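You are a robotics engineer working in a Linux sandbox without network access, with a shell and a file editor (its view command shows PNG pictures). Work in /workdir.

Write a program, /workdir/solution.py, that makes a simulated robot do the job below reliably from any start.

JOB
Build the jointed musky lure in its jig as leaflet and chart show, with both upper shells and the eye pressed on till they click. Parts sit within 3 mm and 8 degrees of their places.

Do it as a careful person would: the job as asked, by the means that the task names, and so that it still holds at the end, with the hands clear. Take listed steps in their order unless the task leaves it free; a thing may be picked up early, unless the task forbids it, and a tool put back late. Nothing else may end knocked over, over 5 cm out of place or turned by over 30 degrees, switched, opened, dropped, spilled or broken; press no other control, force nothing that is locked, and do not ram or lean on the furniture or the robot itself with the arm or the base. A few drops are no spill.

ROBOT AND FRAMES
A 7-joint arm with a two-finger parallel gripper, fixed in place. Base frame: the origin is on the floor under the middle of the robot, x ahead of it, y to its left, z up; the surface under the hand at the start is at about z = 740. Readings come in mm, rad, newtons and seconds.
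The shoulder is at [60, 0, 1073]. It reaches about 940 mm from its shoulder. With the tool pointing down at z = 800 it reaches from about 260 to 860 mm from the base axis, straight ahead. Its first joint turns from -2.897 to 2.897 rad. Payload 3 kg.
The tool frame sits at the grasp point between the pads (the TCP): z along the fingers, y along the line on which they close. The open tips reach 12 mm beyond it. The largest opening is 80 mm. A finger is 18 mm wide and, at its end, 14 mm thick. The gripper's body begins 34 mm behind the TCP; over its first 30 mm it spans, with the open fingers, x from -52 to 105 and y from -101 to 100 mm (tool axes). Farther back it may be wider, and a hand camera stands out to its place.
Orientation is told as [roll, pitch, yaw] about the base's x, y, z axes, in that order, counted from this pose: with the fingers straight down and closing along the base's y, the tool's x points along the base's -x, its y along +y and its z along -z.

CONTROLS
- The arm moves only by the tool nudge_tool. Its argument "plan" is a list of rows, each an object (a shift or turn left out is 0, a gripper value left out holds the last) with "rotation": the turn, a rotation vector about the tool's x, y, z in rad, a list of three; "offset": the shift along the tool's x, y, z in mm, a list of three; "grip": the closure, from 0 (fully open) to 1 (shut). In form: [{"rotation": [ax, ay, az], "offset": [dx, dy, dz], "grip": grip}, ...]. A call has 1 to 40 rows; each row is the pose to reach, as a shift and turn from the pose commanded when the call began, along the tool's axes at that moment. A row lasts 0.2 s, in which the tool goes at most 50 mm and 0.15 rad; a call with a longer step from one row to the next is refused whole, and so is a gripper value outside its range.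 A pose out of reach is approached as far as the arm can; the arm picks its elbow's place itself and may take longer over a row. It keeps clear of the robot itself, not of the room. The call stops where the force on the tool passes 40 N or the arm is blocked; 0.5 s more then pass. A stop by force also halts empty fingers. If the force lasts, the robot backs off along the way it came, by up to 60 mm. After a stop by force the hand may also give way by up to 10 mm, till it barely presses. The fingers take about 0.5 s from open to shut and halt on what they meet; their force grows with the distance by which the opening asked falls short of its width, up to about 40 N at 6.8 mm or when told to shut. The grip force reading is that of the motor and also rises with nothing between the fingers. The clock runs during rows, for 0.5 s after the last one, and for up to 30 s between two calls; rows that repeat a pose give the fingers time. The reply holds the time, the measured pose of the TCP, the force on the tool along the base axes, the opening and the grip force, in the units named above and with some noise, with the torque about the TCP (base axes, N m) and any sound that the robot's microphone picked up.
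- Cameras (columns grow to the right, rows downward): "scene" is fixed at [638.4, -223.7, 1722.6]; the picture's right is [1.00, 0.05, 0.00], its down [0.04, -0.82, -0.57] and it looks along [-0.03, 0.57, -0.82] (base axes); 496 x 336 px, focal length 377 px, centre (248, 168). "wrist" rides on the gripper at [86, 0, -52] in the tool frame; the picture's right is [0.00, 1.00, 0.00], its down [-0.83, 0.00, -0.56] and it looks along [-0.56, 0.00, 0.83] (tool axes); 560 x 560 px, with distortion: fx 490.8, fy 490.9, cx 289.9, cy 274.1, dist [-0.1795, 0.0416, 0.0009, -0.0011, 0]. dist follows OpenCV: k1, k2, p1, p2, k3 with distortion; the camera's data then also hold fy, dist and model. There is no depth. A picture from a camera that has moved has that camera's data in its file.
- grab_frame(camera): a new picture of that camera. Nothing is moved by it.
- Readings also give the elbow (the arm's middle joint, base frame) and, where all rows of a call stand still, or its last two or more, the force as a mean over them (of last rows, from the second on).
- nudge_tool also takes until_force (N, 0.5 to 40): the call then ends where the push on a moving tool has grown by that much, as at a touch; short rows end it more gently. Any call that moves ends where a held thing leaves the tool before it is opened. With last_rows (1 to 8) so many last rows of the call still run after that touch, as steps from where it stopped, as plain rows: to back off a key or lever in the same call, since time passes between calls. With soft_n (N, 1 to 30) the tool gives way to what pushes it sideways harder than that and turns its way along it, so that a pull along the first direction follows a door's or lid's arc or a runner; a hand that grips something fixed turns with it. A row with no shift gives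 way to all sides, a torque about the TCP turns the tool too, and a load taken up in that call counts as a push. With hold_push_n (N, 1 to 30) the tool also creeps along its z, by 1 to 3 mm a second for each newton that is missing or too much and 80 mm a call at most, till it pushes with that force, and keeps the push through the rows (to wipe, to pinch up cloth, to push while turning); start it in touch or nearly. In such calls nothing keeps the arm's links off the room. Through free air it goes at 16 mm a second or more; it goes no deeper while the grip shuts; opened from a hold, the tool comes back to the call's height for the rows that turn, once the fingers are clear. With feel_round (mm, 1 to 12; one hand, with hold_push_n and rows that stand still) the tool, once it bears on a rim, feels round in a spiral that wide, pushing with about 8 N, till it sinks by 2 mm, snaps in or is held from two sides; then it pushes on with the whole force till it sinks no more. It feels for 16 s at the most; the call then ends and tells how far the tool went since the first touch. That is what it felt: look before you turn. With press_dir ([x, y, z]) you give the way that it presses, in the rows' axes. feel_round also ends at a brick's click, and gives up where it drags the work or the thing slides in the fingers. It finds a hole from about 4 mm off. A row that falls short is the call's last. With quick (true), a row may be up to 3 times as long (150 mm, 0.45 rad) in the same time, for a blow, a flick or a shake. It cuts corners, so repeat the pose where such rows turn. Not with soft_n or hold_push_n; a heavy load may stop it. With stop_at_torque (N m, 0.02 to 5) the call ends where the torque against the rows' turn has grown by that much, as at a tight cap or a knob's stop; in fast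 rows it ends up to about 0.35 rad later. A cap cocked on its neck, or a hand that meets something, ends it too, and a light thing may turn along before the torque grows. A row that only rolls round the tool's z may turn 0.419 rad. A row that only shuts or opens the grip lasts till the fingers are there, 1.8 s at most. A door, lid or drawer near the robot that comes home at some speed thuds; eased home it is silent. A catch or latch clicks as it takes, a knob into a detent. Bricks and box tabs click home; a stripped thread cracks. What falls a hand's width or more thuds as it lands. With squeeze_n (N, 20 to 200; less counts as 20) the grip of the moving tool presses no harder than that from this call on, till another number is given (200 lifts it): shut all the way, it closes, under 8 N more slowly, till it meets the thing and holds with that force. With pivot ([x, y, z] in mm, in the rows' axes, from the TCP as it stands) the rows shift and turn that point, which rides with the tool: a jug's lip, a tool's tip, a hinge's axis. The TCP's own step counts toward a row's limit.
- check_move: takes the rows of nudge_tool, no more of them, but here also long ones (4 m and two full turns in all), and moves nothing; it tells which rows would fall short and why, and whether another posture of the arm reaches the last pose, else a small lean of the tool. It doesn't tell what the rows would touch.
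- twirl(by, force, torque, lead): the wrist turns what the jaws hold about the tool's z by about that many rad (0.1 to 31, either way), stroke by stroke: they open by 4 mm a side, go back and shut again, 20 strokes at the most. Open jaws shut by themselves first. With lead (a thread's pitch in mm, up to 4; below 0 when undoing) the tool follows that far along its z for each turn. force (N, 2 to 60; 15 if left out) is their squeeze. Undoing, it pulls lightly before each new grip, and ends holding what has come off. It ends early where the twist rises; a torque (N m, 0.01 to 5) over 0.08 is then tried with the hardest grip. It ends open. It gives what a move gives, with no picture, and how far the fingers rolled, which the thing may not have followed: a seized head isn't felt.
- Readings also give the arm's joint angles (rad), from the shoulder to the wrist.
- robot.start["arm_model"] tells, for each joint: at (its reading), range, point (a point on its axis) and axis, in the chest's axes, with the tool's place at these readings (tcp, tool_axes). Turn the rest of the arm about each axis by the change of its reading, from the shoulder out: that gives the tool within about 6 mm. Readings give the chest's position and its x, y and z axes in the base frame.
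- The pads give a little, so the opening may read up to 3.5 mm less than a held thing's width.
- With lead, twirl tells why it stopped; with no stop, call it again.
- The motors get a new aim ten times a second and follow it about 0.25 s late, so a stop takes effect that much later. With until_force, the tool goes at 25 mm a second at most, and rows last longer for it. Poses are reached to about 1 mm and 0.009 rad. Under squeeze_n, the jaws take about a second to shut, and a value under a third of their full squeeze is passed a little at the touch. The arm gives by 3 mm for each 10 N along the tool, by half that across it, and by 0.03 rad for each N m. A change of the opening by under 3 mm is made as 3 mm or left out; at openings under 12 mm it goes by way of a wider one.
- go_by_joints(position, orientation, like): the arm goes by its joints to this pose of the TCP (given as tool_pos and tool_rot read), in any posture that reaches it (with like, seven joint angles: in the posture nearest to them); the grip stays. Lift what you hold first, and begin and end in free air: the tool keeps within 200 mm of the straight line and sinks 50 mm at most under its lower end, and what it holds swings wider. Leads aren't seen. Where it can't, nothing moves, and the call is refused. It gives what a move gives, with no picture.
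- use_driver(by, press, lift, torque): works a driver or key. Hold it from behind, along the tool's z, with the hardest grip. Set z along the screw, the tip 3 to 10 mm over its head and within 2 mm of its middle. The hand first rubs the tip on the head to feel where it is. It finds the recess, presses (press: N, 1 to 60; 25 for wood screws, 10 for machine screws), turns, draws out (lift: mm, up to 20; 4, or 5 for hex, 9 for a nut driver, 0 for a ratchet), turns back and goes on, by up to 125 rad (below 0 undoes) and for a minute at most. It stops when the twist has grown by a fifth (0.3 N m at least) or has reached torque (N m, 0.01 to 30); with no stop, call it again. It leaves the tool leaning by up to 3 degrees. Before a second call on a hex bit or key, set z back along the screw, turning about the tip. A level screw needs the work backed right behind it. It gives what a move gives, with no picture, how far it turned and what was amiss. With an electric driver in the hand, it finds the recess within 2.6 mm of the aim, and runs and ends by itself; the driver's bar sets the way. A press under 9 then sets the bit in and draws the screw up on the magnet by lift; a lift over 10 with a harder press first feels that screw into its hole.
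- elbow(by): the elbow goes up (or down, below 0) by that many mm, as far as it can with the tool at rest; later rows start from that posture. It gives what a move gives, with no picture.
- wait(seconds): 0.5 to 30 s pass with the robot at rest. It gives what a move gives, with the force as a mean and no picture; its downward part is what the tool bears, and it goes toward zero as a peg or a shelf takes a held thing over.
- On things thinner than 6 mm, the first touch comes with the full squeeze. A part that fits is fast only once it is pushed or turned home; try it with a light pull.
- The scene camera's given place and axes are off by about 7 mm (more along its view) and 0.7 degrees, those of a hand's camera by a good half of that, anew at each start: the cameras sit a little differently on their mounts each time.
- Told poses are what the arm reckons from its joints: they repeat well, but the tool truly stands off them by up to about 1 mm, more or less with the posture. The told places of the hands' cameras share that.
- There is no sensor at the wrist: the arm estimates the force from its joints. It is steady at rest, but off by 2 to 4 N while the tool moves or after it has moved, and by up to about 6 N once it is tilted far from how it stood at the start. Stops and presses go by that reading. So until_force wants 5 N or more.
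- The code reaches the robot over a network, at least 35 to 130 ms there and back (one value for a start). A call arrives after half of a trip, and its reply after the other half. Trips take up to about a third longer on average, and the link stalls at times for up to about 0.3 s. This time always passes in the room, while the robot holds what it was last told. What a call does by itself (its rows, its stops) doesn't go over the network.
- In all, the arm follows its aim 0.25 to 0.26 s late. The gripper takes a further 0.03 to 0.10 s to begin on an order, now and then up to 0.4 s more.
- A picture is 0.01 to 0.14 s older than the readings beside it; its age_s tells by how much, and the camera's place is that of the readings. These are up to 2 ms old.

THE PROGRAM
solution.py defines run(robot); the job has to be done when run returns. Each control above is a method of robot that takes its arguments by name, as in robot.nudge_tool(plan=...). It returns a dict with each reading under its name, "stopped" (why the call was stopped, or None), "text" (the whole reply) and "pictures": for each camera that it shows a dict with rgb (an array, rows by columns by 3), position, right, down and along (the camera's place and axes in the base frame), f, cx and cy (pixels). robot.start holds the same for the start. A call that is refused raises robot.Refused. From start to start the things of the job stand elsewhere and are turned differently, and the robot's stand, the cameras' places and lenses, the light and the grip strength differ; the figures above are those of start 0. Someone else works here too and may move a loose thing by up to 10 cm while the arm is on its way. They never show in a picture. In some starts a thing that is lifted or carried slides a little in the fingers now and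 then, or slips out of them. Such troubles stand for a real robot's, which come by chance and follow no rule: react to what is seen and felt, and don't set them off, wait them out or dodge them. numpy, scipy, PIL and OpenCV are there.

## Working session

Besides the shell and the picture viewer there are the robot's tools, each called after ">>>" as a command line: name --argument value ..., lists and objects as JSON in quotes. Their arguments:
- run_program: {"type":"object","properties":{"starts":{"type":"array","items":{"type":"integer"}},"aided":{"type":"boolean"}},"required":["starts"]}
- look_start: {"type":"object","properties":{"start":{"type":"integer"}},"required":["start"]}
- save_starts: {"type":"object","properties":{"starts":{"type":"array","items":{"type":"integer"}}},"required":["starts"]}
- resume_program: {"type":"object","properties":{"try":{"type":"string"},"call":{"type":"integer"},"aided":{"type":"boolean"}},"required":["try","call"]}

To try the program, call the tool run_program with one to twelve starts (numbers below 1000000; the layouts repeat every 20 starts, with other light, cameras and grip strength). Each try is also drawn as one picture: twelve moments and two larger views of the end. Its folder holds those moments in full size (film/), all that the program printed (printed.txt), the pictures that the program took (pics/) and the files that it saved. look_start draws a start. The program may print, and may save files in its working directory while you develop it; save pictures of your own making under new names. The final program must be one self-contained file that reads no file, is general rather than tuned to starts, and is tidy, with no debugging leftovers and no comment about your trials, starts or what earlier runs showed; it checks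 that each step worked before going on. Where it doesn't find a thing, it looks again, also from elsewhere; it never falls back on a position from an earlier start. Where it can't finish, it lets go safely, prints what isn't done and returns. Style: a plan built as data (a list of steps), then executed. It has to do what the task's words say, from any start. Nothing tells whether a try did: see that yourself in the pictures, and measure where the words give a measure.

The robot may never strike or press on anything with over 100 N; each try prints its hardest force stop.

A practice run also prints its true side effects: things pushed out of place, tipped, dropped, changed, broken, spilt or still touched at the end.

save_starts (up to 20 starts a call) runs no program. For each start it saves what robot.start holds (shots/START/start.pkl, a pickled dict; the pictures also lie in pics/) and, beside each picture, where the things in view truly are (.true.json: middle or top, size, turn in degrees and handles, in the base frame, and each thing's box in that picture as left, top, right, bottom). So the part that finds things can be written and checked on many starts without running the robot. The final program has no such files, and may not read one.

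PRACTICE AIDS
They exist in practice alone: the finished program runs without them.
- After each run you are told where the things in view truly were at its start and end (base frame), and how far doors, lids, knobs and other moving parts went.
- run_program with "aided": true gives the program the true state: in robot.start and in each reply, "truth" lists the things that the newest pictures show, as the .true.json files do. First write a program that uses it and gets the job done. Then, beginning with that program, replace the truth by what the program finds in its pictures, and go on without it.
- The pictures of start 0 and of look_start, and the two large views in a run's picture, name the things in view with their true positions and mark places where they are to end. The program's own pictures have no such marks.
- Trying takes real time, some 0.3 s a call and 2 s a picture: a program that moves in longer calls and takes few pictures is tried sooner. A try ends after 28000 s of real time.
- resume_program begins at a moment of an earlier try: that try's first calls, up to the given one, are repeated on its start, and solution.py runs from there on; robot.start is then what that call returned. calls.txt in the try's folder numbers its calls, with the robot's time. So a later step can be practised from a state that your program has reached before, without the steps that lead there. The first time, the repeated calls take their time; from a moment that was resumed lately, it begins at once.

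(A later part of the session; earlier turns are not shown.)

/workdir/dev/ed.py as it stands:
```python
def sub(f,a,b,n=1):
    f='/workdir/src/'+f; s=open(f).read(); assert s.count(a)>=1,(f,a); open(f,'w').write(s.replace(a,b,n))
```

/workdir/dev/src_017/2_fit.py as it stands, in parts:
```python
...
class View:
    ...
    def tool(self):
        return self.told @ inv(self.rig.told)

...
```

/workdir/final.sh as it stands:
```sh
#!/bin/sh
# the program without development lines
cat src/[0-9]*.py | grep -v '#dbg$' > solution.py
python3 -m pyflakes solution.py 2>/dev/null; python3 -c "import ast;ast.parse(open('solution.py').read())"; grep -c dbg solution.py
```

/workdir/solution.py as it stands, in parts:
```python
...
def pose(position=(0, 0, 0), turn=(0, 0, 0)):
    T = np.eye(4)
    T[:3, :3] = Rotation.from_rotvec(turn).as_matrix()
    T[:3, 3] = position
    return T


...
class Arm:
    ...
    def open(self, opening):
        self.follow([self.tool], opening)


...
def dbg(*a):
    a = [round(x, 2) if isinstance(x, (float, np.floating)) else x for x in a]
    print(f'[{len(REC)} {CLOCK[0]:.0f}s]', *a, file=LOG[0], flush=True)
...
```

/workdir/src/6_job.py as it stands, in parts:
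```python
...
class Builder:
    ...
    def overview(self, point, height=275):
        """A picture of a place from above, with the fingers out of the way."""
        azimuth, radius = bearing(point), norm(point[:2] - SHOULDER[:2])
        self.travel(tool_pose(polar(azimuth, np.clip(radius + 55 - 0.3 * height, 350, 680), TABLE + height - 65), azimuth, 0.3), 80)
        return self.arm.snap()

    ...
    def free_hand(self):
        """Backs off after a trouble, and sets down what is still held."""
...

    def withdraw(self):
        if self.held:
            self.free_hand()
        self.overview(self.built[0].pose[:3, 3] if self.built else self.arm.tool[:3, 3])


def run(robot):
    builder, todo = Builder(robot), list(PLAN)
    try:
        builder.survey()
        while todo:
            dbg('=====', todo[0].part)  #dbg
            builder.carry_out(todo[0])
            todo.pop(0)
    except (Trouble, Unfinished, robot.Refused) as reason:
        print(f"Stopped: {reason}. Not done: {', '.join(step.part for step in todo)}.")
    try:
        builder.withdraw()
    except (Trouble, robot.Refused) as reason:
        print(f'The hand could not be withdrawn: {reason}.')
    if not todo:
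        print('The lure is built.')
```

```bash
cd /workdir; cat src/3_find.py src/3_trace.py
```

```text
# ---------------------------------------------------------------- finding things on the table

FAINT = 0.35          # a fit of less quality than this shows nothing
CLEAR = 0.42          # the least quality of a fit in a close look
SURE = 0.55           # a fit of more quality than this leaves no doubt


def chroma(image):
    log = np.log(image + 6)
    return np.stack([log[..., 0] - log[..., 1], log[..., 2] - log[..., 1]], -1)


def table_chroma(views):
    """The commonest colour in the pictures, which is the table's."""
    values = np.vstack([chroma(v.image[::4, ::4])[v.cover()[::4, ::4] > 0] for v in views])
    middle = np.median(values, 0)
    for _ in range(5):
        middle = values[norm(values - middle, axis=1) < 0.12].mean(0)
    return middle


class Chart:
    """The pictures laid flat, at the height of the parts' middles, and sorted by colour."""

    def __init__(self, views, table_colour, cell=1.5):
        self.cell = cell
        corners = np.vstack([self.footprint(v) for v in views])
        self.low = corners.min(0)
        columns, rows = np.ceil((corners.max(0) - self.low) / cell).astype(int)
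        self.grid = (np.stack(np.meshgrid(np.arange(columns), np.arange(rows)), -1) * cell + self.low).astype(np.float32)
        total, weight = np.zeros((rows, columns, 3), np.float32), np.zeros((rows, columns), np.float32)
        for view in views:
            (left, top), (right, bottom) = np.sort(self.cells(self.footprint(view)), 0)[[0, -1]].astype(int)
            window = np.s_[top:bottom, left:right]
            local = apply(inv(view.camera), np.dstack([self.grid[window], np.full(weight[window].shape, TABLE + 8)]))
            at = view.pixels(local.astype(np.float32))
            inside = np.minimum(cv2.distanceTransform(view.cover(margin=12), cv2.DIST_L2, 3), 30)
            w = lookup(inside, at) ** 2 * (local[..., 2] > 30) * (300 / norm(local, axis=-1)) ** 10
            total[window] += lookup(view.image, at) * w[..., None]
            weight[window] += w
        self.seen = weight > 0
        self.inner = cv2.erode(self.seen.astype(np.uint8), disc(4))
        image = cv2.GaussianBlur(total / np.maximum(weight, 1e-30)[..., None], (0, 0), 0.7)
        red, blue = np.moveaxis(chroma(image) - table_colour, -1, 0)
        self.red, self.blue = red, blue
        self.warm = self.seen & ((red > 0.24) | (blue < -0.25))
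        self.gray = self.seen & ~self.warm & (red + blue > 0.18)
        self.table = self.seen & ~self.warm & ~self.gray

    @staticmethod
    def footprint(view):
        rays = np.array([[x, y, 1] for x in (-0.72, 0, 0.72) for y in (-0.72, 0.72)]) @ view.camera[:3, :3].T
        eye = view.camera[:3, 3]
        spots = eye[:2] + rays[:, :2] * (eye[2] - TABLE) / np.maximum(-rays[:, 2:], 0.05)
        return np.clip(spots, SHOULDER[:2] - 1100, SHOULDER[:2] + 1100)

    def cells(self, points):
        return (np.asarray(points)[..., :2] - self.low) / self.cell

    def blobs(self, mask, least, most=np.inf, close=0):
        """The connected patches of a mask whose area lies within the limits, as index arrays."""
        mask = mask.astype(np.uint8)
        if close:
            mask = cv2.morphologyEx(mask, cv2.MORPH_CLOSE, np.ones((close, close), np.uint8))
        count, labels, stats, _ = cv2.connectedComponentsWithStats(mask)
        for i in range(1, count):
            left, top, width, height, area = stats[i]
            if least <= area * self.cell ** 2 <= most:
                rows, columns = np.nonzero(labels[top:top + height, left:left + width] == i)
                yield rows + top, columns + left

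    def shows(self, thing):
        """The share of a thing that lies well within the pictures."""
        return lookup(self.inner, self.cells(solid([thing])), cv2.INTER_NEAREST).mean()

    def around(self, blob, free, width=9.0):
        """The share of table in what was seen of a patch's surroundings."""
        pad = int(width / self.cell)
        top, left = max(blob[0].min() - pad, 0), max(blob[1].min() - pad, 0)
        window = np.s_[top:blob[0].max() + pad + 1, left:blob[1].max() + pad + 1]
        return (self.table & free)[window].sum() / max((self.seen & free)[window].sum() - len(blob[0]), 1)

    def shade(self, things, views, margin):
        """The cells behind which these things stand in any of the views."""
        mask = np.zeros(self.seen.shape, np.uint8)
        for thing in things:
            for view in facing(views, thing.pose, 3) or views[:1]:
                eye = view.camera[:3, 3]
                for body in thing.shape.bodies:
                    ray = apply(thing.pose, body) - eye
                    spots = eye + ray * (TABLE + 8 - eye[2]) / np.minimum(ray[:, 2:], -10)
                    cv2.fillConvexPoly(mask, cv2.convexHull(self.cells(spots).round().astype(np.int32)), 1)
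        return cv2.dilate(mask, disc(margin / self.cell)) > 0

    def match(self, outline, free, symmetry, count):
        """The places where a footprint covers coloured cells and has table all round it."""
        cell = 3 * self.cell
        signed = np.where(free, self.warm * 1.0 - self.table, 0).astype(np.float32)
        signed = cv2.resize(signed, None, fx=1 / 3, fy=1 / 3, interpolation=cv2.INTER_AREA)
        half = int(norm(outline[:, :2], axis=1).max() / cell) + 5
        best, best_yaw = np.full(signed.shape, -9.0), np.zeros(signed.shape)
        for yaw in np.linspace(0, symmetry, int(symmetry * half / 2), endpoint=False):
            inside = np.zeros((2 * half + 1,) * 2, np.uint8)
            corners = (apply(level(yaw=yaw), outline)[:, :2] / cell + half) * 16
            cv2.fillConvexPoly(inside, cv2.convexHull(corners.astype(np.int32)), 1, shift=4)
            rim = cv2.dilate(inside, disc(3)) - cv2.dilate(inside, disc(1))
            inside = cv2.erode(inside, disc(1))
            score = cv2.filter2D(signed, -1, inside / inside.sum() - rim / rim.sum(), borderType=cv2.BORDER_CONSTANT)
            best_yaw[score > best] = yaw
            best = np.maximum(best, score)
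        for _ in range(count):
            row, column = np.unravel_index(best.argmax(), best.shape)
            if best[row, column] < 1.3:
                return
            yield level(*self.low + cell * np.array([column, row]) + self.cell, TABLE, best_yaw[row, column])
            cv2.circle(best, (int(column), int(row)), int(45 / cell), -9, -1)


def disc(radius):
    return cv2.getStructuringElement(cv2.MORPH_ELLIPSE, (2 * int(round(radius)) + 1,) * 2)


def facing(views, T, count):
    """Those views, nearest first, that have a place in the picture."""
    shown = [v for v in views if lookup(v.cover(margin=8), v.project([T[:3, 3] + [0, 0, 8]]), cv2.INTER_NEAREST)[0]]
    return sorted(shown, key=lambda v: norm(v.camera[:3, 3] - T[:3, 3]))[:count]


@dataclass(eq=False)
class Thing:
    name: str
    pose: np.ndarray
    quality: float = 1.0
    step: object = None   # the step by which it was set in

    @property
    def shape(self):
        return SHAPES[self.name]

    @property
    def part(self):
        return 'diving lip' if self.name == 'block with lip' else self.name

    @property
    def fallen(self):
        """Whether it lies otherwise than level on the table or, for the lip, in its block."""
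        return self.name in HOLDS and not np.allclose(self.pose[2], [0, 0, 1, TABLE])

    def bodies(self):
        return [apply(self.pose, b) for b in self.shape.bodies]


def gap(a, b):
    """The level distance between two things; about 0 where they overlap."""
    return max(0, cKDTree(solid([a])[:, :2]).query(solid([b])[:, :2])[0].min() - 0.5)


def best_fit(views, guesses, shift, turn, hidden=(), count=2):
    """The best of some (name, pose) guesses, as a Thing, by the nearest `count` views."""
    views = facing(views, guesses[0][1], count) or views
    return max((Thing(name, *track(views, SHAPES[name], T, shift, turn, hidden)) for name, T in guesses),
               key=lambda thing: thing.quality)


def find_jig(chart, views):
    for T in chart.match(rectangle(-168, 168, -56, 56, 0), chart.seen, PI, 1):
        T = T @ level(yaw=PI) if np.cos(yaw_of(T) + PI / 2 - bearing(T[:3, 3])) < 0 else T
        return [best_fit(views, [('jig', T @ level(0, 10, JIG_HEIGHT))], 8, 0.05)]
    return []


def find_big(chart, views, fixed, lip_in_block):
    """The loose shells and the lip's block."""
    seen, free = [], ~chart.shade(fixed, views, 3)
    for end, outline in (('head', HEAD), ('tail', TAIL)):
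        for T in chart.match(shell_rim(outline, 0), free, 2 * PI, 3):
            middle = chart.cells(apply(T, levels(np.linspace(-35, 35, 15), [-8, 0, 8], [0])[:, :3, 3]))
            red, blue = lookup(chart.red, middle), lookup(chart.blue, middle)
            name = f"{'lower' if np.mean((red > 0.2) & (blue > -0.55)) > 0.5 else 'upper'} {end} shell"
            seen.append(best_fit(views, [(name, T), (name, T @ level(yaw=PI))], 8, 0.12))
        free &= ~chart.shade([t for t in seen if t.quality > 0.65], views, 3)
    for T in chart.match(rectangle(-24, 24, -24, 24, 0), free, PI / 2, 3):
        block = best_fit(views, [('block', T)], 8, 0.3)
        guesses = [('block with lip', block.pose @ level(yaw=k * PI / 2) @ LIP_IN_BLOCK) for k in range(4)]
        seen.append(best_fit(views, guesses, 2, 0.03) if lip_in_block else block)
    found = []
    for thing in sorted(seen, key=lambda t: -t.quality):
        if thing.quality > 0.5 and chart.shows(thing) > 0.8 and not any(t.name == thing.name or gap(t, thing) < 1 for t in found):
            found.append(thing)
    return found


def find_small(chart, views, big):
    """The slugs, rattle, eye and brass barrels, as if they stood; one that lies fits poorly."""
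    free = ~chart.shade(big, views, 4)
    hidden = [b for thing in big for b in thing.bodies()]
    gray = cv2.morphologyEx((chart.gray & free).astype(np.uint8), cv2.MORPH_OPEN, disc(2))
    found = []
    for mask in (chart.warm & free, gray):
        for blob in chart.blobs(mask, 50, 1900 if mask is gray else 1100):
            if chart.around(blob, free) < 0.55:
                continue
            red, blue = np.median(chart.red[blob]), np.median(chart.blue[blob])
            if mask is gray:
                names = ['small slug', 'large slug']
            else:
                names = ['rattle chamber'] if red + blue > 0.35 else ['barrel', 'glass eye']
            T = level(*chart.grid[blob].mean(0), TABLE)
            found.append(best_fit(views, [(name, T) for name in names], 10 if mask is gray else 5, 0, hidden))
    wired = find_wires(views, [t for t in found if t.name == 'barrel'], hidden)
    return wired + [t for t in found if t.name != 'barrel' and all(gap(t, w) > 1 for w in wired)]


def find_wires(views, barrels, hidden):
    """Tells the barrels apart by their wires: the link joins two, and a hanger ends in a ring."""
    links, found = [], []
    for a, b in combinations(barrels, 2):
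        if abs(apart(a.pose, b.pose) - 38) < 3:
            T = joining(a.pose, b.pose)
            merits = [best_of(v, wire(-11, 11), T @ levels([0], [0, -0.7, 0.7], [0]), v.cover()) for v in facing(views, T, 2) or views]
            links.append((np.max(merits), T, a, b))
    for merit, T, a, b in sorted(links, key=lambda link: -link[0])[:1]:
        if merit > 0.5:
            found.append(best_fit(views, [('joint link', T)], 1, 0.03))
            barrels = [t for t in barrels if t not in (a, b)]
    for barrel in barrels:
        T, _ = wire_direction(facing(views, barrel.pose, 2) or views, barrel.pose, hidden)
        found.append(best_fit(views, [('wire hanger', T)], 1, 0.03))
    return found


def wire_direction(views, barrel, hidden=()):
    """The pose of the hanger whose barrel stands so, and how well its wire shows."""
    fans = [barrel @ levels([0], [0], yaw + np.radians(2.5) * steps_within(3)) for yaw in ALL_ROUND]
    points, scores = np.vstack(HANGER_WIRE.lines), []
    for view in views:
        mask = view.cover(hidden)
        shown = [lookup(mask, view.project(apply(fan[0], points)), cv2.INTER_NEAREST).mean() for fan in fans]
        scores.append(np.concatenate([best_of(view, HANGER_WIRE, fan, mask) * share ** 0.5 for fan, share in zip(fans, shown)]))
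    scores = np.max(scores, 0)
    return np.vstack(fans)[scores.argmax()], scores.max()
# ---------------------------------------------------------------- finding a part that has fallen

def tint(view, part, table_colour, known):
    """A picture of how well each pixel's colour speaks for the part; little where a known thing explains it."""
    red, blue = np.moveaxis(chroma(view.image) - table_colour, -1, 0)
    if 'shell' in part:
        match = blue < -0.42
    elif part == 'rattle chamber':
        match = red > 0.9
    elif part == 'diving lip' or 'slug' in part:
        match = (red + blue > 0.18) & (red - blue < 0.35)
    else:
        match = (blue < -0.45) & (red > 0.1)
    wood = [b for t in known for b in t.bodies()[:1] if t.name == 'jig' or 'lower' in t.name]
    rest = [b for t in known for b in t.bodies()[t.name == 'jig' or 'lower' in t.name:]]
    likely = match * (0.3 + 0.7 * view.cover(rest, 1))
    if 'shell' in part:
        likely = np.maximum(likely, (red > 0.24) * (0.3 + 0.7 * view.cover(wood + rest, 1)))
    likely = np.where(view.cover(), likely, 0.3)
    return cv2.GaussianBlur(likely.astype(np.float32), (0, 0), 2)


def scattered(rng, count, shift, turn):
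    poses = np.tile(np.eye(4), (count, 1, 1))
    poses[1:, :3, :3] = Rotation.from_rotvec(rng.normal(0, turn, (count - 1, 3))).as_matrix()
    poses[1:, :3, 3] = rng.normal(0, shift, (count - 1, 3))
    return poses


def right_way_up(part, T):
    return T @ FLIPS[part] if part in FLIPS and T[2, 2] < 0 else T


def nearest_rest(thing):
    """The axis that points up when a part rests on the end or side that is nearest to the table."""
    x, y, z = thing.pose[2, :3]
    if abs(z) > 0.7 or 'shell' in thing.name:
        return np.array([0, 0, np.sign(z)])
    side = np.array([x, y * (thing.name != 'diving lip'), 0])
    return side / (norm(side) + 1e-9)


def laid(thing, up):
    """The pose of a part that is turned about its middle till its axis `up` points up, and put on the table."""
    T = thing.pose.copy()
    T[:3, :3] = Rotation.align_vectors([[0, 0, 1]], [T[:3, :3] @ up])[0].as_matrix() @ T[:3, :3]
    T[:3, 3] += apply(thing.pose - T, thing.shape.middle)
    return raised(T, TABLE - apply(T, np.vstack(thing.shape.bodies))[:, 2].min())


class Hunt:
    """A random search, in several views, for a part that may lie in any way near an expected pose."""

    def __init__(self, views, part, table_colour, known):
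        self.views, self.part, self.rng = views, part, np.random.default_rng(0)
        self.masks = [v.cover() for v in views]
        self.tints = [tint(v, part, table_colour, known) for v in views]
        self.paints = [((chroma(v.image) - table_colour)[..., 1] < -0.42).astype(np.float32) for v in views]
        self.origin, relief = SHOULDER[:2] - 1100, np.zeros((1100, 1100), np.float32)
        for body in sorted((b for t in known for b in t.bodies()), key=lambda b: b[:, 2].max()):
            corners = ((body[:, :2] - self.origin) / 2).round().astype(np.int32)
            cv2.fillConvexPoly(relief, cv2.convexHull(corners), float(body[:, 2].max() - TABLE))
        self.relief = cv2.erode(relief, disc(1)), cv2.dilate(relief, disc(3))
        core = SHAPES['barrel' if part in WIRES else part]
        self.centred = pose(-core.middle)
        self.shape = core.at(self.centred)
        corners = np.vstack(self.shape.bodies)
        self.size = norm(corners, axis=1).max()
        self.corners = self.rng.permutation(corners)[:24]
        self.inside = corners[self.rng.integers(len(corners), size=(24, 2))].mean(1) * 0.9

    def colour(self, poses):
        """How well the colours suit each pose; nothing where the part would be buried or would float."""
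        points = self.inside @ poses[:, :3, :3].transpose(0, 2, 1) + poses[:, None, :3, 3]
        corners = self.corners @ poses[:, :3, :3].transpose(0, 2, 1) + poses[:, None, :3, 3]
        buried = (poses[:, 2, 3] < self.ground(poses[:, :3, 3], 0) - 4) | (points[..., 2].min(1) < TABLE - 1)
        floats = (np.hstack([corners, points])[..., 2] - self.ground(np.hstack([corners, points]), 1)).min(1) > 5
        return ~buried * ~floats * np.mean([lookup(t, v.project(points)).mean(1) for v, t in zip(self.views, self.tints)], 0)

    def ground(self, points, widened):
        return TABLE + lookup(self.relief[widened], (points[..., :2] - self.origin) / 2, cv2.INTER_NEAREST)

    def edges(self, shape, poses, blur=0):
        return np.mean([best_of(v, shape, poses, m, blur, 2.5 * EDGE) for v, m in zip(self.views, self.masks)], 0)

    def seeds(self, expected, count=30000):
        if 'shell' in self.part:
            poses = expected @ inv(self.centred) @ scattered(self.rng, count, 30, [0.3, 0.2, 0.35])
            poses[::6] = poses[::6] @ pose(turn=(PI, 0, 0))
        else:
            poses = scattered(self.rng, count, 0, 2)
            poses[:, :2, 3] = expected[:2, 3] + self.rng.normal(0, 55, (count, 2))
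        poses[:, 2, 3] = TABLE + self.rng.uniform(2, 45, count)
        poses = poses[np.argsort(-self.colour(poses))]
        if 'shell' in self.part:
            poses = np.vstack([[expected @ inv(self.centred)], poses[:5000]])
            poses = poses[np.argsort(-self.score(poses, 4))]
        return poses

    def score(self, poses, blur):
        enough = 0.2 if self.part == 'diving lip' else 0.6
        return np.minimum(self.colour(poses), enough) ** 0.5 * self.edges(self.shape, poses, blur)

    def narrow(self, seeds, shake):
        """Shakes the seeds less and less, and keeps fewer and fewer of them."""
        for shift in np.geomspace(shake, 0.5, 9):
            best = []
            for seed in seeds:
                poses = seed @ scattered(self.rng, min(600, 8000 // len(seeds)), shift, min(0.4, 1.8 * shift / self.size))
                scores = self.score(poses, min(4, int(shift)))
                best.append((scores.max(), poses[scores.argmax()]))
            seeds = [T for _, T in sorted(best, key=itemgetter(0))[int(0.4 * len(best)):]]
        return seeds

    def with_wire(self, barrel):
        """The hanger or link to which a barrel belongs."""
        offset = level(19 * (self.part == 'joint link'))
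        rest = HANGER_WIRE if self.part == 'wire hanger' else wire(7, 31) + cylinder(6).at(level(38))
        fans = [barrel @ level(yaw=yaw) @ pose((0, 0, 8)) @ scattered(self.rng, 150, 0.4, 0.1) @ pose((0, 0, -8))
                for yaw in ALL_ROUND]
        return np.vstack(fans)[np.argmax(np.concatenate([self.edges(rest.two_sided(), fan) for fan in fans]))] @ offset

    def refine(self, T):
        shape, middle = SHAPES[self.part], pose(SHAPES[self.part].middle)

        def moved(x):
            return T @ middle @ pose(x[:3], x[3:]) @ inv(middle)

        sights = [(v, m, shape, lambda x, v: inv(v.camera) @ moved(x)) for v, m in zip(self.views, self.masks)]
        x, quality, _ = fit(sights, [2, 2, 2, 0.15, 0.15, 0.15], (5, 3, 2, 1.5))
        return Thing(self.part, right_way_up(self.part, moved(x)), quality)

    def merit(self, thing):
        """The fit's quality, less for wrong colours, for few views of it, and for the wrong face up."""
        core = thing.pose @ level(-19 * (self.part == 'joint link')) @ inv(self.centred)
        merit = thing.quality - max(0, 0.25 - self.colour(core[None])[0]) + 0.05 * (self.part == 'diving lip')
        merit -= 0.2 * max(0, len(self.views) - 1 - len(facing(self.views, core, 4)))
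        if self.part == 'glass eye' or 'shell' in self.part:
            upright = thing.pose[2, 2] > 0
            face = apply(core, self.inside if 'shell' in self.part else [[0, 0, 5.2 if upright else -5.2]])
            painted = np.mean([lookup(p, v.project(face)).mean() for v, p in zip(self.views, self.paints)])
            thing.painted = painted  #dbg
            merit -= 0.25 * ((painted > 0.42) != (upright == ('upper' in self.part)))
        return float(merit)

    def settle(self, seeds):
        """The part as it lies near the seeds; squarely on the table, where that suits the pictures about as well."""
        found = self.narrow(seeds, 1.5 + self.size / 10)
        if self.part == 'diving lip':
            found += self.narrow([right_way_up(self.part, found[-1] @ self.centred) @ inv(self.centred)] * 12, 3)
        if 'shell' in self.part:
            found += [self.narrow([found[-1] @ pose(turn=turn)] * 3, 7)[-1] for turn in PI * np.eye(3)]
        else:
            found += self.narrow(found[-1] @ scattered(self.rng, 120, 0.5, 2), 1.5)
        if self.part == 'glass eye':
            found += [T @ pose((0, 0, -1), (PI, 0, 0)) for T in found]
        poses = [self.with_wire(T @ self.centred) if self.part in WIRES else T @ self.centred for T in found]
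        best = max((self.refine(T) for T in poses), key=self.merit)
        for up in ([0, 0, 1], nearest_rest(best)):
            guess = laid(best, up)
            resting = best_fit(self.views, [(self.part, guess)], 3, 0.1 * (self.part not in ROUND_PARTS or up[2] == 0), count=4)
            close = angle_between(guess, best.pose) < 0.07 and norm(apply(guess - best.pose, best.shape.middle)) < 2
            if close or self.merit(resting) > self.merit(best) - 0.05:
                return resting
        return best

    def find(self, expected):
        """Tries the likeliest places one after the other; None if the part is at none of them."""
        seeds, things = self.seeds(expected), [best_fit(self.views, [(self.part, expected)], 3, 0.1, count=4)]
        while len(things) < 6 and len(seeds) and not any(self.merit(t) > SURE for t in things):
            here = norm(seeds[:, :2, 3] - seeds[0, :2, 3], axis=1) < 10 + self.size / 2
            things.append(self.settle(seeds[here][:60]))
            seeds = seeds[~here]
        best = max(things, key=self.merit)
        self.tried = things  #dbg
        return best if self.merit(best) > CLEAR + 0.04 else None
```

```bash
cd /workdir; cat src/5_room.py
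```

```text
# ---------------------------------------------------------------- room for the hand, and grasps

def surface(shape, spacing=2.5):
    """Points on the top of each body of a shape, its edge included."""
    points = []
    for body in shape.bodies:
        hull = cv2.convexHull(body[:, :2].astype(np.float32))
        low, high = body[:, :2].min(0), body[:, :2].max(0)
        grid = np.stack(np.meshgrid(*(np.arange(a, b, 2 * spacing) for a, b in zip(low, high))), -1).reshape(-1, 2)
        inner = [p for p in grid if cv2.pointPolygonTest(hull, tuple(p), False) > 0]
        flat = np.vstack([dotted(np.vstack([hull[:, 0], hull[:1, 0]]), spacing)] + inner)
        points.append(np.c_[flat, np.full(len(flat), body[:, 2].max())])
    return np.vstack(points)


def dotted(line, spacing):
    run = np.r_[0, np.cumsum(norm(np.diff(line, axis=0), axis=1))]
    at = np.linspace(0, run[-1], int(run[-1] / spacing) + 2)
    return np.array([np.interp(at, run, a) for a in line.T]).T


SURFACES = {name: surface(shape) for name, shape in SHAPES.items()}
WIRES = {'wire hanger': np.vstack([dotted(l, 2) for l in HANGER_WIRE.lines]) + [0, 0, 1],
         'joint link': np.vstack([dotted(l, 2) for l in wire(-12, 12).lines]) + [0, 0, 1]}
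NO_POINTS = np.zeros((0, 3))
BOARDS_LEAN = 0.5


def solid(things):
    """Points on the upper sides of things."""
    points = [NO_POINTS]
    for thing in things:
        sides = thing.shape.bodies if tilt_of(thing.pose) > 0.2 else []
        points.append(apply(thing.pose, np.vstack([SURFACES[thing.name], WIRES.get(thing.name, NO_POINTS), *sides])))
    return np.vstack(points)


def find_walls(chart, views, things):
    """Points on the leaflet and the chart, which stand behind the parts and lean back."""
    standing = (chart.seen & ~chart.table & ~chart.shade(things, views, 8)).astype(np.uint8)
    standing = cv2.morphologyEx(cv2.morphologyEx(standing, cv2.MORPH_CLOSE, disc(2)), cv2.MORPH_OPEN, disc(16))
    radii, points = np.arange(600.0, 1100.0, 2), [NO_POINTS]
    for azimuth in np.arange(-PI, PI, 0.008):
        hits = radii[lookup(standing, chart.cells(polar(azimuth, radii, radii).T), cv2.INTER_NEAREST) > 0]
        points += [polar(azimuth, foot + BOARDS_LEAN * h, TABLE + h) for foot in hits[:1] for h in range(8, 260, 14)]
    return np.vstack(points)


def fingertip_height(T, opening):
    return T[2, 3] + TIP * T[2, 2] - 9 * abs(T[2, 0]) - (opening / 2 + 14) * abs(T[2, 1])


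def clearance(T, opening, points):
    """The room beside the fingers and the hand's body, among the points that they don't pass over."""
    high = points[:, 2] > fingertip_height(T, opening) - 0.3
    x, y, z = apply(inv(T), points).T
    fingers = np.maximum(abs(x) - 9, abs(y) - opening / 2 - 14 - np.clip(-4 - z, 0, 32))
    body = np.minimum(np.maximum(abs(x) - 52, abs(y) - 101), np.maximum(abs(x - 55) - 55, abs(y) - 55))
    behind = z < -30 - np.clip((x - 74) / 1.4, 0, 22) - np.clip((-44 - x) / 0.7, 0, 10)
    return min(fingers[high & (z < TIP + 0.3)].min(initial=99), body[behind].min(initial=99))


HAND_CORNERS = np.array([[-51, 0, -44], [105, 0, -56], [0, 101, -34], [0, -101, -34]], float)


@dataclass
class Grasp:
    tool: np.ndarray      # the tool's pose in the part's frame
    width: float
    opening: float
    cost: float = 0.0
    direct: bool = True   # whether the part can go straight to its place in this grasp


def make_grasp(name, spot, tip, yaw, pitch, margin=2.5):
    """The middle of the fingertips' edge at `tip` above a spot of the part; None if they don't fit.

    The shut fingers keep `margin` away from a wire; below 0, they may push it aside by so much.
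    """
    T = tool_pose((*spot, tip), yaw, pitch) @ pose((0, 0, -TIP))
    top = SURFACES[name]
    x, y, z = apply(inv(T), np.vstack([top, top * [1, 1, 0] + [0, 0, tip]])).T
    pinched = y[(abs(x) < 9) & (z < TIP + 4)]
    width = np.ptp(pinched)
    if width > 70:
        return None
    T = T @ pose((0, (pinched.min() + pinched.max()) / 2, 0))
    opening = min(80.0, width + (22 if width > 30 else 16))
    wires = WIRES.get(name, NO_POINTS)
    wires = wires[abs(apply(inv(T), wires)[:, 1]) > width / 2 - margin]
    if clearance(T, opening, wires + [0, 0, 1.2]) < 1:
        return None
    over_ring = clearance(T, opening, wires[wires[:, 0] > 21] + [0, 0, 4]) < 0
    return Grasp(T, width, opening, 6 * abs(pitch) + 3 * over_ring)


def tilted_tip(tip, pitch):
    """The height for the middle of the fingertips' edge that leaves its low corner at `tip`."""
    return tip + 9 * abs(np.sin(pitch))


ALONG, ACROSS = [0.0, PI], [PI / 2, -PI / 2]

# Where a part is taken to be set in: the spot, the fingertips' height and the hand's yaws on it.
HOLDS = {
    'lower tail shell': ((8, 0), 4.0, ALONG),
    'lower head shell': ((-12, 0), 4.0, ALONG),
    'upper tail shell': ((8, 0), 2.5, ALONG),
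    'upper head shell': ((-10, 0), 2.5, ALONG),
    'joint link': ((0, 0), 10.2, ACROSS),
    'wire hanger': ((0, 0), 11.4, np.radians([s * a for a in (8, 25, 42, 53, 65, 90, 115, 127, 138, 155, 172) for s in (1, -1)])),
    'rattle chamber': ((0, 0), 10.0, ALL_ROUND),
    'small slug': ((0, 0), 10.0, ALL_ROUND),
    'large slug': ((0, 0), 10.0, ALL_ROUND),
    'glass eye': ((0, 0), 3.0, ALL_ROUND),
    'diving lip': ((0, -7), 24.0, ACROSS),
}


@cache
def direct_grasps(name):
    spot, tip, yaws = HOLDS[name]
    grasps = []
    pitches = np.radians([0, 5, -5, 10, -10] + ([15, -15, 22, -22, 30] if name == 'diving lip' else []))
    for yaw in yaws:
        for pitch in pitches:
            grasp = make_grasp(name, spot, tilted_tip(tip - 0.5 * bool(pitch), pitch), yaw, pitch)
            if grasp:
                # The camera has to see the hanger's ring and the lip's blade.
                away = {'wire hanger': 2 * max(0, np.cos(yaw) - 0.3), 'diving lip': 2 * (yaw < 0)}
                grasp.cost += away.get(name, 0)
                grasps += [grasp, narrowed(grasp)]
    return grasps


def fetching_holds(name):
    """Spots along a part, the hand's yaws on it, and costs. A shell turns into line as long as both pads meet its sides."""
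    if 'shell' not in name:
        return [(x, yaw, abs(x) / 25) for x in ((-19, 19) if name == 'joint link' else (0,)) for yaw in ALL_ROUND]
    outline, holds = HEAD if 'head' in name else TAIL, []
    for x, yaw in product(np.linspace(-0.72, 0.72, 9) * outline[0][-1], ALL_ROUND):
        askew = np.arcsin(abs(np.sin(yaw)))
        if askew < 1.1 and abs(x) + np.interp(x, *outline) * np.tan(askew) + 9 / np.cos(askew) < outline[0][-1] + 2:
            holds.append((x, yaw, abs(x) / 25 + 6 * askew))
    return holds


@cache
def fetching_grasps(name):
    """Grasps that only serve to bring a part to where it can be taken well."""
    if name == 'diving lip':
        return [replace(grasp, direct=False) for grasp in direct_grasps(name)]
    grasps = []
    for (x, yaw, cost), pitch in product(fetching_holds(name), np.radians([0, 10, -10, 15, -15, 20, -20, 25, -25, 30, -30, 35, 40])):
        for tip in [tilted_tip(2.0, pitch)] + [11.2 + abs(pitch)] * (name in SEATED):
            grasp = make_grasp(name, (x, 0), tip, yaw, pitch, margin=-1)
            if grasp and grasp.cost + cost < 9:
                grasp = replace(grasp, cost=grasp.cost + cost + (tip > 10), direct=False)
                grasps += [grasp, narrowed(grasp)]
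    return grasps


def pinch_lines(thing):
    """Where opposite faces of a part can be pinched, in its frame: a point, a direction, the width and a cost."""
    x, y, z = np.eye(3)
    if 'shell' in thing.name:
        outline, height = HEAD if 'head' in thing.name else TAIL, 4 if 'upper' in thing.name else SEAM - 4
        spots = np.linspace(0.9, -0.6, 7) * outline[0][0]
        return [((at, 0, height), y, 2 * np.interp(at, *outline), abs(at) / 40) for at in spots]
    if thing.name == 'diving lip':
        upper = 1.5 * np.sign(thing.pose[2, 0])
        return ([((upper, 0, h), y, 48, 0) for h in (14.5, 18, 21.5)] + [((upper, -8, 18), z, 36, 0)]
                + [((0, at, h), x, 4, 0) for at, h in ((-7, 8), (-7, 28), (-15, 18), (15, 18))])
    if thing.name == 'joint link':
        return [((0, 0, 8), x, 50, 0)] + [((at, 0, 8), *line, 1) for at in (-19, 19) for line in ((y, 12), (z, 16))]
    width = np.ptp(thing.shape.bodies[0][:, 0])
    flat = np.arctan2(*thing.pose[2, 1::-1]) + PI / 2
    heights = (4,) if thing.name == 'glass eye' else (4.5, 8, 11.5)
    lines = [((0, 0, h), level(yaw=flat + turn)[:3, 0], width, 0) for turn in ALL_ROUND[:12:2] for h in heights]
    if thing.name != 'glass eye':
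        lines.append(((0, 0, 8), z, 16, 0))
    return lines + [((12.75, 0, 8), x, 37.5, 1)] * (thing.name == 'wire hanger')


RIGHTING_PITCHES = (-0.59, -0.45, -0.3, -0.15, 0, 0.25, 0.5, 0.74, 0.92)
PAD_SPOTS = list(product((-5.5, 0, 5.5), (8.5, 6, 3))) + [(-7.2, 10.2), (0, 10), (7.2, 10.2)]


def righting_grasps(thing):
    """Pinches on a part as it lies, costed by how safely it can be stood up from them."""
    own, grasps = apply(thing.pose, np.vstack(thing.shape.bodies + [WIRES.get(thing.name, NO_POINTS)])), []
    for (point, direction, width, cost), side in product(pinch_lines(thing), (1, -1)):
        axis, opening = side * thing.pose[:3, :3] @ direction, min(80, width + 16)
        slope, yaw = np.arcsin(np.clip(axis[2], -1, 1)), np.arctan2(-axis[0], axis[1])
        rolls = {round(slope - np.clip(slope, -lean, lean), 2) for lean in (0, 0.3, 0.6)}
        for roll, pitch, (aside, depth) in product(rolls, RIGHTING_PITCHES, PAD_SPOTS):
            T = tool_pose(apply(thing.pose, point), yaw, 0, roll) @ pose(turn=(0, pitch, 0)) @ pose((aside, 0, -depth))
            if abs(roll) > 0.6 or fingertip_height(T, opening) < TABLE + 0.7:
                continue
            _, y, z = apply(inv(T), own).T
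            if clearance(T, opening, own[(abs(y) > width / 2 + 3) | (z < -25)]) > 1:
                tool = inv(thing.pose) @ T
                doubt = 8 * abs(slope - roll) + 4 / (9 - abs(aside)) + 4 / (TIP - depth)
                grasp = Grasp(tool, width, opening, cost + doubt + standing(thing.name, tool)[0], direct=False)
                grasps += [grasp, narrowed(grasp)]
    return grasps


STANDING_POSES = np.array([tool_pose((0, 0, 0), 0, pitch) for pitch in np.radians(np.arange(-34, 81))])
TOPPLING_TILTS = {'diving lip': 0.1, 'wire hanger': 0.28}


def standing(name, tool):
    """How to stand a part on the table with the tool so on it: the risk, and both poses over the spot."""
    tools = STANDING_POSES
    parts = np.concatenate([tools @ inv(T @ tool) for T in (np.eye(4), FLIPS.get(name, np.eye(4)))])
    foot = (parts[:, 2, :3] @ np.vstack(SHAPES[name].bodies).T).min(1) + parts[:, 2, 3]
    hand = np.minimum((tools[:, 2, :3] @ HAND_CORNERS.T).min(1) - 3, TIP * tools[:, 2, 2] - 9 * abs(tools[:, 2, 0]) - 1)
    hand, tilt = np.tile(hand, 2), tilt_of(parts)
    drop = np.maximum(foot - hand, 0)
    topples = 1 - np.exp(-((tilt + drop / 100) / TOPPLING_TILTS.get(name, 0.5)) ** 2)
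    overturns = 1 / (1 + np.exp((1.8 - tilt) / 0.06))
    falls = tilt if 'shell' in name else np.minimum(tilt, abs(tilt - PI / 2))
    risk = 12 * (topples + overturns) + 5 * falls + drop / 5 + 2 * np.tile(abs(tools[:, 2, 0]), 2)
    best = risk.argmin()
    over = level(*-parts[best, :2, 3], -min(foot[best], hand[best]))
    return risk[best], over @ tools[best % len(tools)], level(yaw=yaw_of(parts[best]))


def indirect_grasps(thing):
    tilt = tilt_of(thing.pose)
    return (fetching_grasps(thing.part) if tilt < 0.45 else []) + (righting_grasps(thing) if thing.fallen else [])


def narrowed(grasp):
    return replace(grasp, opening=grasp.width + 7, cost=grasp.cost + 1.5)


def cost_of(T, opening, points):
    """How badly a tool pose suits the arm and fits among the points; infinite if it doesn't."""
    cost = strain(T)
    if cost == np.inf or apply(T, HAND_CORNERS)[:, 2].min() < TABLE + 2.5 or fingertip_height(T, opening) < TABLE + 0.7:
        return np.inf
    room = clearance(T, opening, points)
    return np.inf if room < 1 else cost + max(0, 8 - room) ** 2 / 10


def top_spots(thing):
    """Points on top of a part on which the fingertips can bear, the middle first."""
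    body = thing.bodies()[0]
    faces = ConvexHull(body).equations
    faces = faces[faces[:, 2] > 0.01]
    offsets = np.array(list(product(steps_within(3) * np.ptp(thing.shape.bodies[0][:, 0]) / 7.5, (0, 9, -9))))
    flat = (body.min(0) + body.max(0))[:2] / 2 + offsets[:None if 'shell' in thing.name else 1] @ thing.pose[:2, :2].T
    return np.c_[flat, (-(flat @ faces[:, :2].T + faces[:, 3]) / faces[:, 2]).min(1)]


def best_drag(thing, points):
    """The pose of shut fingers on top of a part, and the move that draws it into the open; None if there is none.

    The pads' edge takes a part along better than the flat fingertips do.
    """
    in_the_way = cKDTree(points[points[:, 2] > thing.bodies()[0][:, 2].min() + 1.5, :2].tolist() + [SHOULDER[:2]])
    own, spots = solid([thing])[:, :2], top_spots(thing)

    def badness(move):
        room = [min(in_the_way.query(own + share * move[:2])[0].min(), 25) for share in np.linspace(0.15, 1, 6)]
        return max(0, norm((spots[0] + move - SHOULDER)[:2]) - 760) / 4 + norm(move) / 25 - np.mean(room) - 3 * min(room)

    touches = [(0, 0), (0, 7), (0, -7), (0.35, 9), (0.7, 9), (-0.3, -9), (-0.55, -9)]
    poses = [tool_pose(spot, yaw, pitch) @ pose((x, y, -TIP))
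             for spot, yaw, (pitch, x), y in product(spots, ALL_ROUND, touches, (0, 11, -11))]
    costs = np.array([cost_of(raised(T, -1), 0, points) + apart(T, pose(spots[0])) / 20 + 3 * abs(abs(T[2, 0]) - 0.35) for T in poses])
    for move in sorted((length * level(yaw=yaw)[:3, 0] for length in (50, 90) for yaw in ALL_ROUND), key=badness)[:12]:
        for i in np.argsort(costs)[:min(60, np.isfinite(costs).sum())]:
            if all(cost_of(pose(share * move) @ raised(poses[i], -1), 0, points) < np.inf for share in (0.3, 0.6, 1)):
                return poses[i], move
    return None


def near(points, T, radius=190):
    return points[norm(points[:, :2] - T[:2, 3], axis=1) < radius]
```

```bash
cd /workdir/dev; python3 - <<'E'
from ed import sub
sub('6_job.py', '''    def withdraw(self):
        if self.held:
            self.free_hand()
        self.overview(self.built[0].pose[:3, 3] if self.built else self.arm.tool[:3, 3])
''', '''    def withdraw(self):
        """Sets down what is still held, and takes the hand away."""
        for _ in range(3):
            try:
                if self.held:
                    self.free_hand()
                self.overview(self.built[0].pose[:3, 3] if self.built else self.arm.tool[:3, 3])
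                return
            except (Trouble, self.arm.robot.Refused) as reason:
                print(f'The hand is not yet clear: {reason}.')
''')
sub('6_job.py', '''    except (Trouble, Unfinished, robot.Refused) as reason:
        print(f"Stopped: {reason}. Not done: {', '.join(step.part for step in todo)}.")
    try:
        builder.withdraw()
    except (Trouble, robot.Refused) as reason:
        print(f'The hand could not be withdrawn: {reason}.')
''', '''    except Exception as reason:   # whatever stops the job, the hand still has to let go
        dbg(__import__('traceback').format_exc())  #dbg
        print(f"Stopped: {reason}. Not done: {', '.join(step.part for step in todo)}.")
    builder.withdraw()
''')
sub('2_fit.py', '''    return poses

''', '''    return poses


''') if False else None
E
cd ..; for f in src/*.py; do printf "%s: " $f; tail -c 6 $f | od -c | head -1; done; ./final.sh; wc solution.py; awk 'length>135' solution.py | wc -l; python3 - <<'E'
import ast,re
s=open('/workdir/solution.py').read()
t=ast.parse(s)
names=set()
for n in ast.walk(t):
    if isinstance(n,(ast.FunctionDef,ast.ClassDef)): names.add(n.name)
for n in t.body:
    if isinstance(n,ast.Assign):
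        for x in ast.walk(n.targets[0]):
            if isinstance(x,ast.Name): names.add(x.id)
    if isinstance(n,(ast.Import,ast.ImportFrom)):
        for a in n.names: names.add(a.asname or a.name)
print([n for n in names if len(re.findall(r'\b'+n+r'\b',s))<2])
# blank lines before top-level defs / section heads
L=s.split('\n')
for i,l in enumerate(L):
    if l.startswith(('# -----','def ','class ','@')) and i>3 and not L[i-1].startswith('@'):
        k=0
        while L[i-1-k]=='': k+=1
        if k!=2 and not L[i-1-k].startswith('# ----'): print(i,k,l[:80])
E
```

```text
src/0_base.py: 0000000   z   ]   )  \n  \n  \n
src/1_shapes.py: 0000000   ,  \n   }  \n  \n  \n
src/2_fit.py: 0000000   s   e   s  \n  \n  \n
src/3_find.py: 0000000   m   a   x   (   )  \n
src/3_trace.py: 0000000       N   o   n   e  \n
src/4_arm.py: 0000000   n   g   )  \n  \n  \n
src/5_room.py: 0000000   u   s   ]  \n  \n  \n
src/6_job.py: 0000000   l   t   .   '   )  \n
0
 1959 12413 97151 solution.py
2
['__add__']
698 0 # ---------------------------------------------------------------- finding a par
872 0 # ---------------------------------------------------------------- the arm
```

```bash
cd /workdir; printf '\n\n' >> src/3_find.py; printf '\n\n' >> src/3_trace.py; ./final.sh; awk 'length>130 {print NR": "length}' solution.py | tr '\n' ' '; ./build.sh dev/dbg.py
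```

```text
0
677: 135 1009: 140 1183: 133 1302: 135 1419: 132 1600: 131 1650: 139 
```

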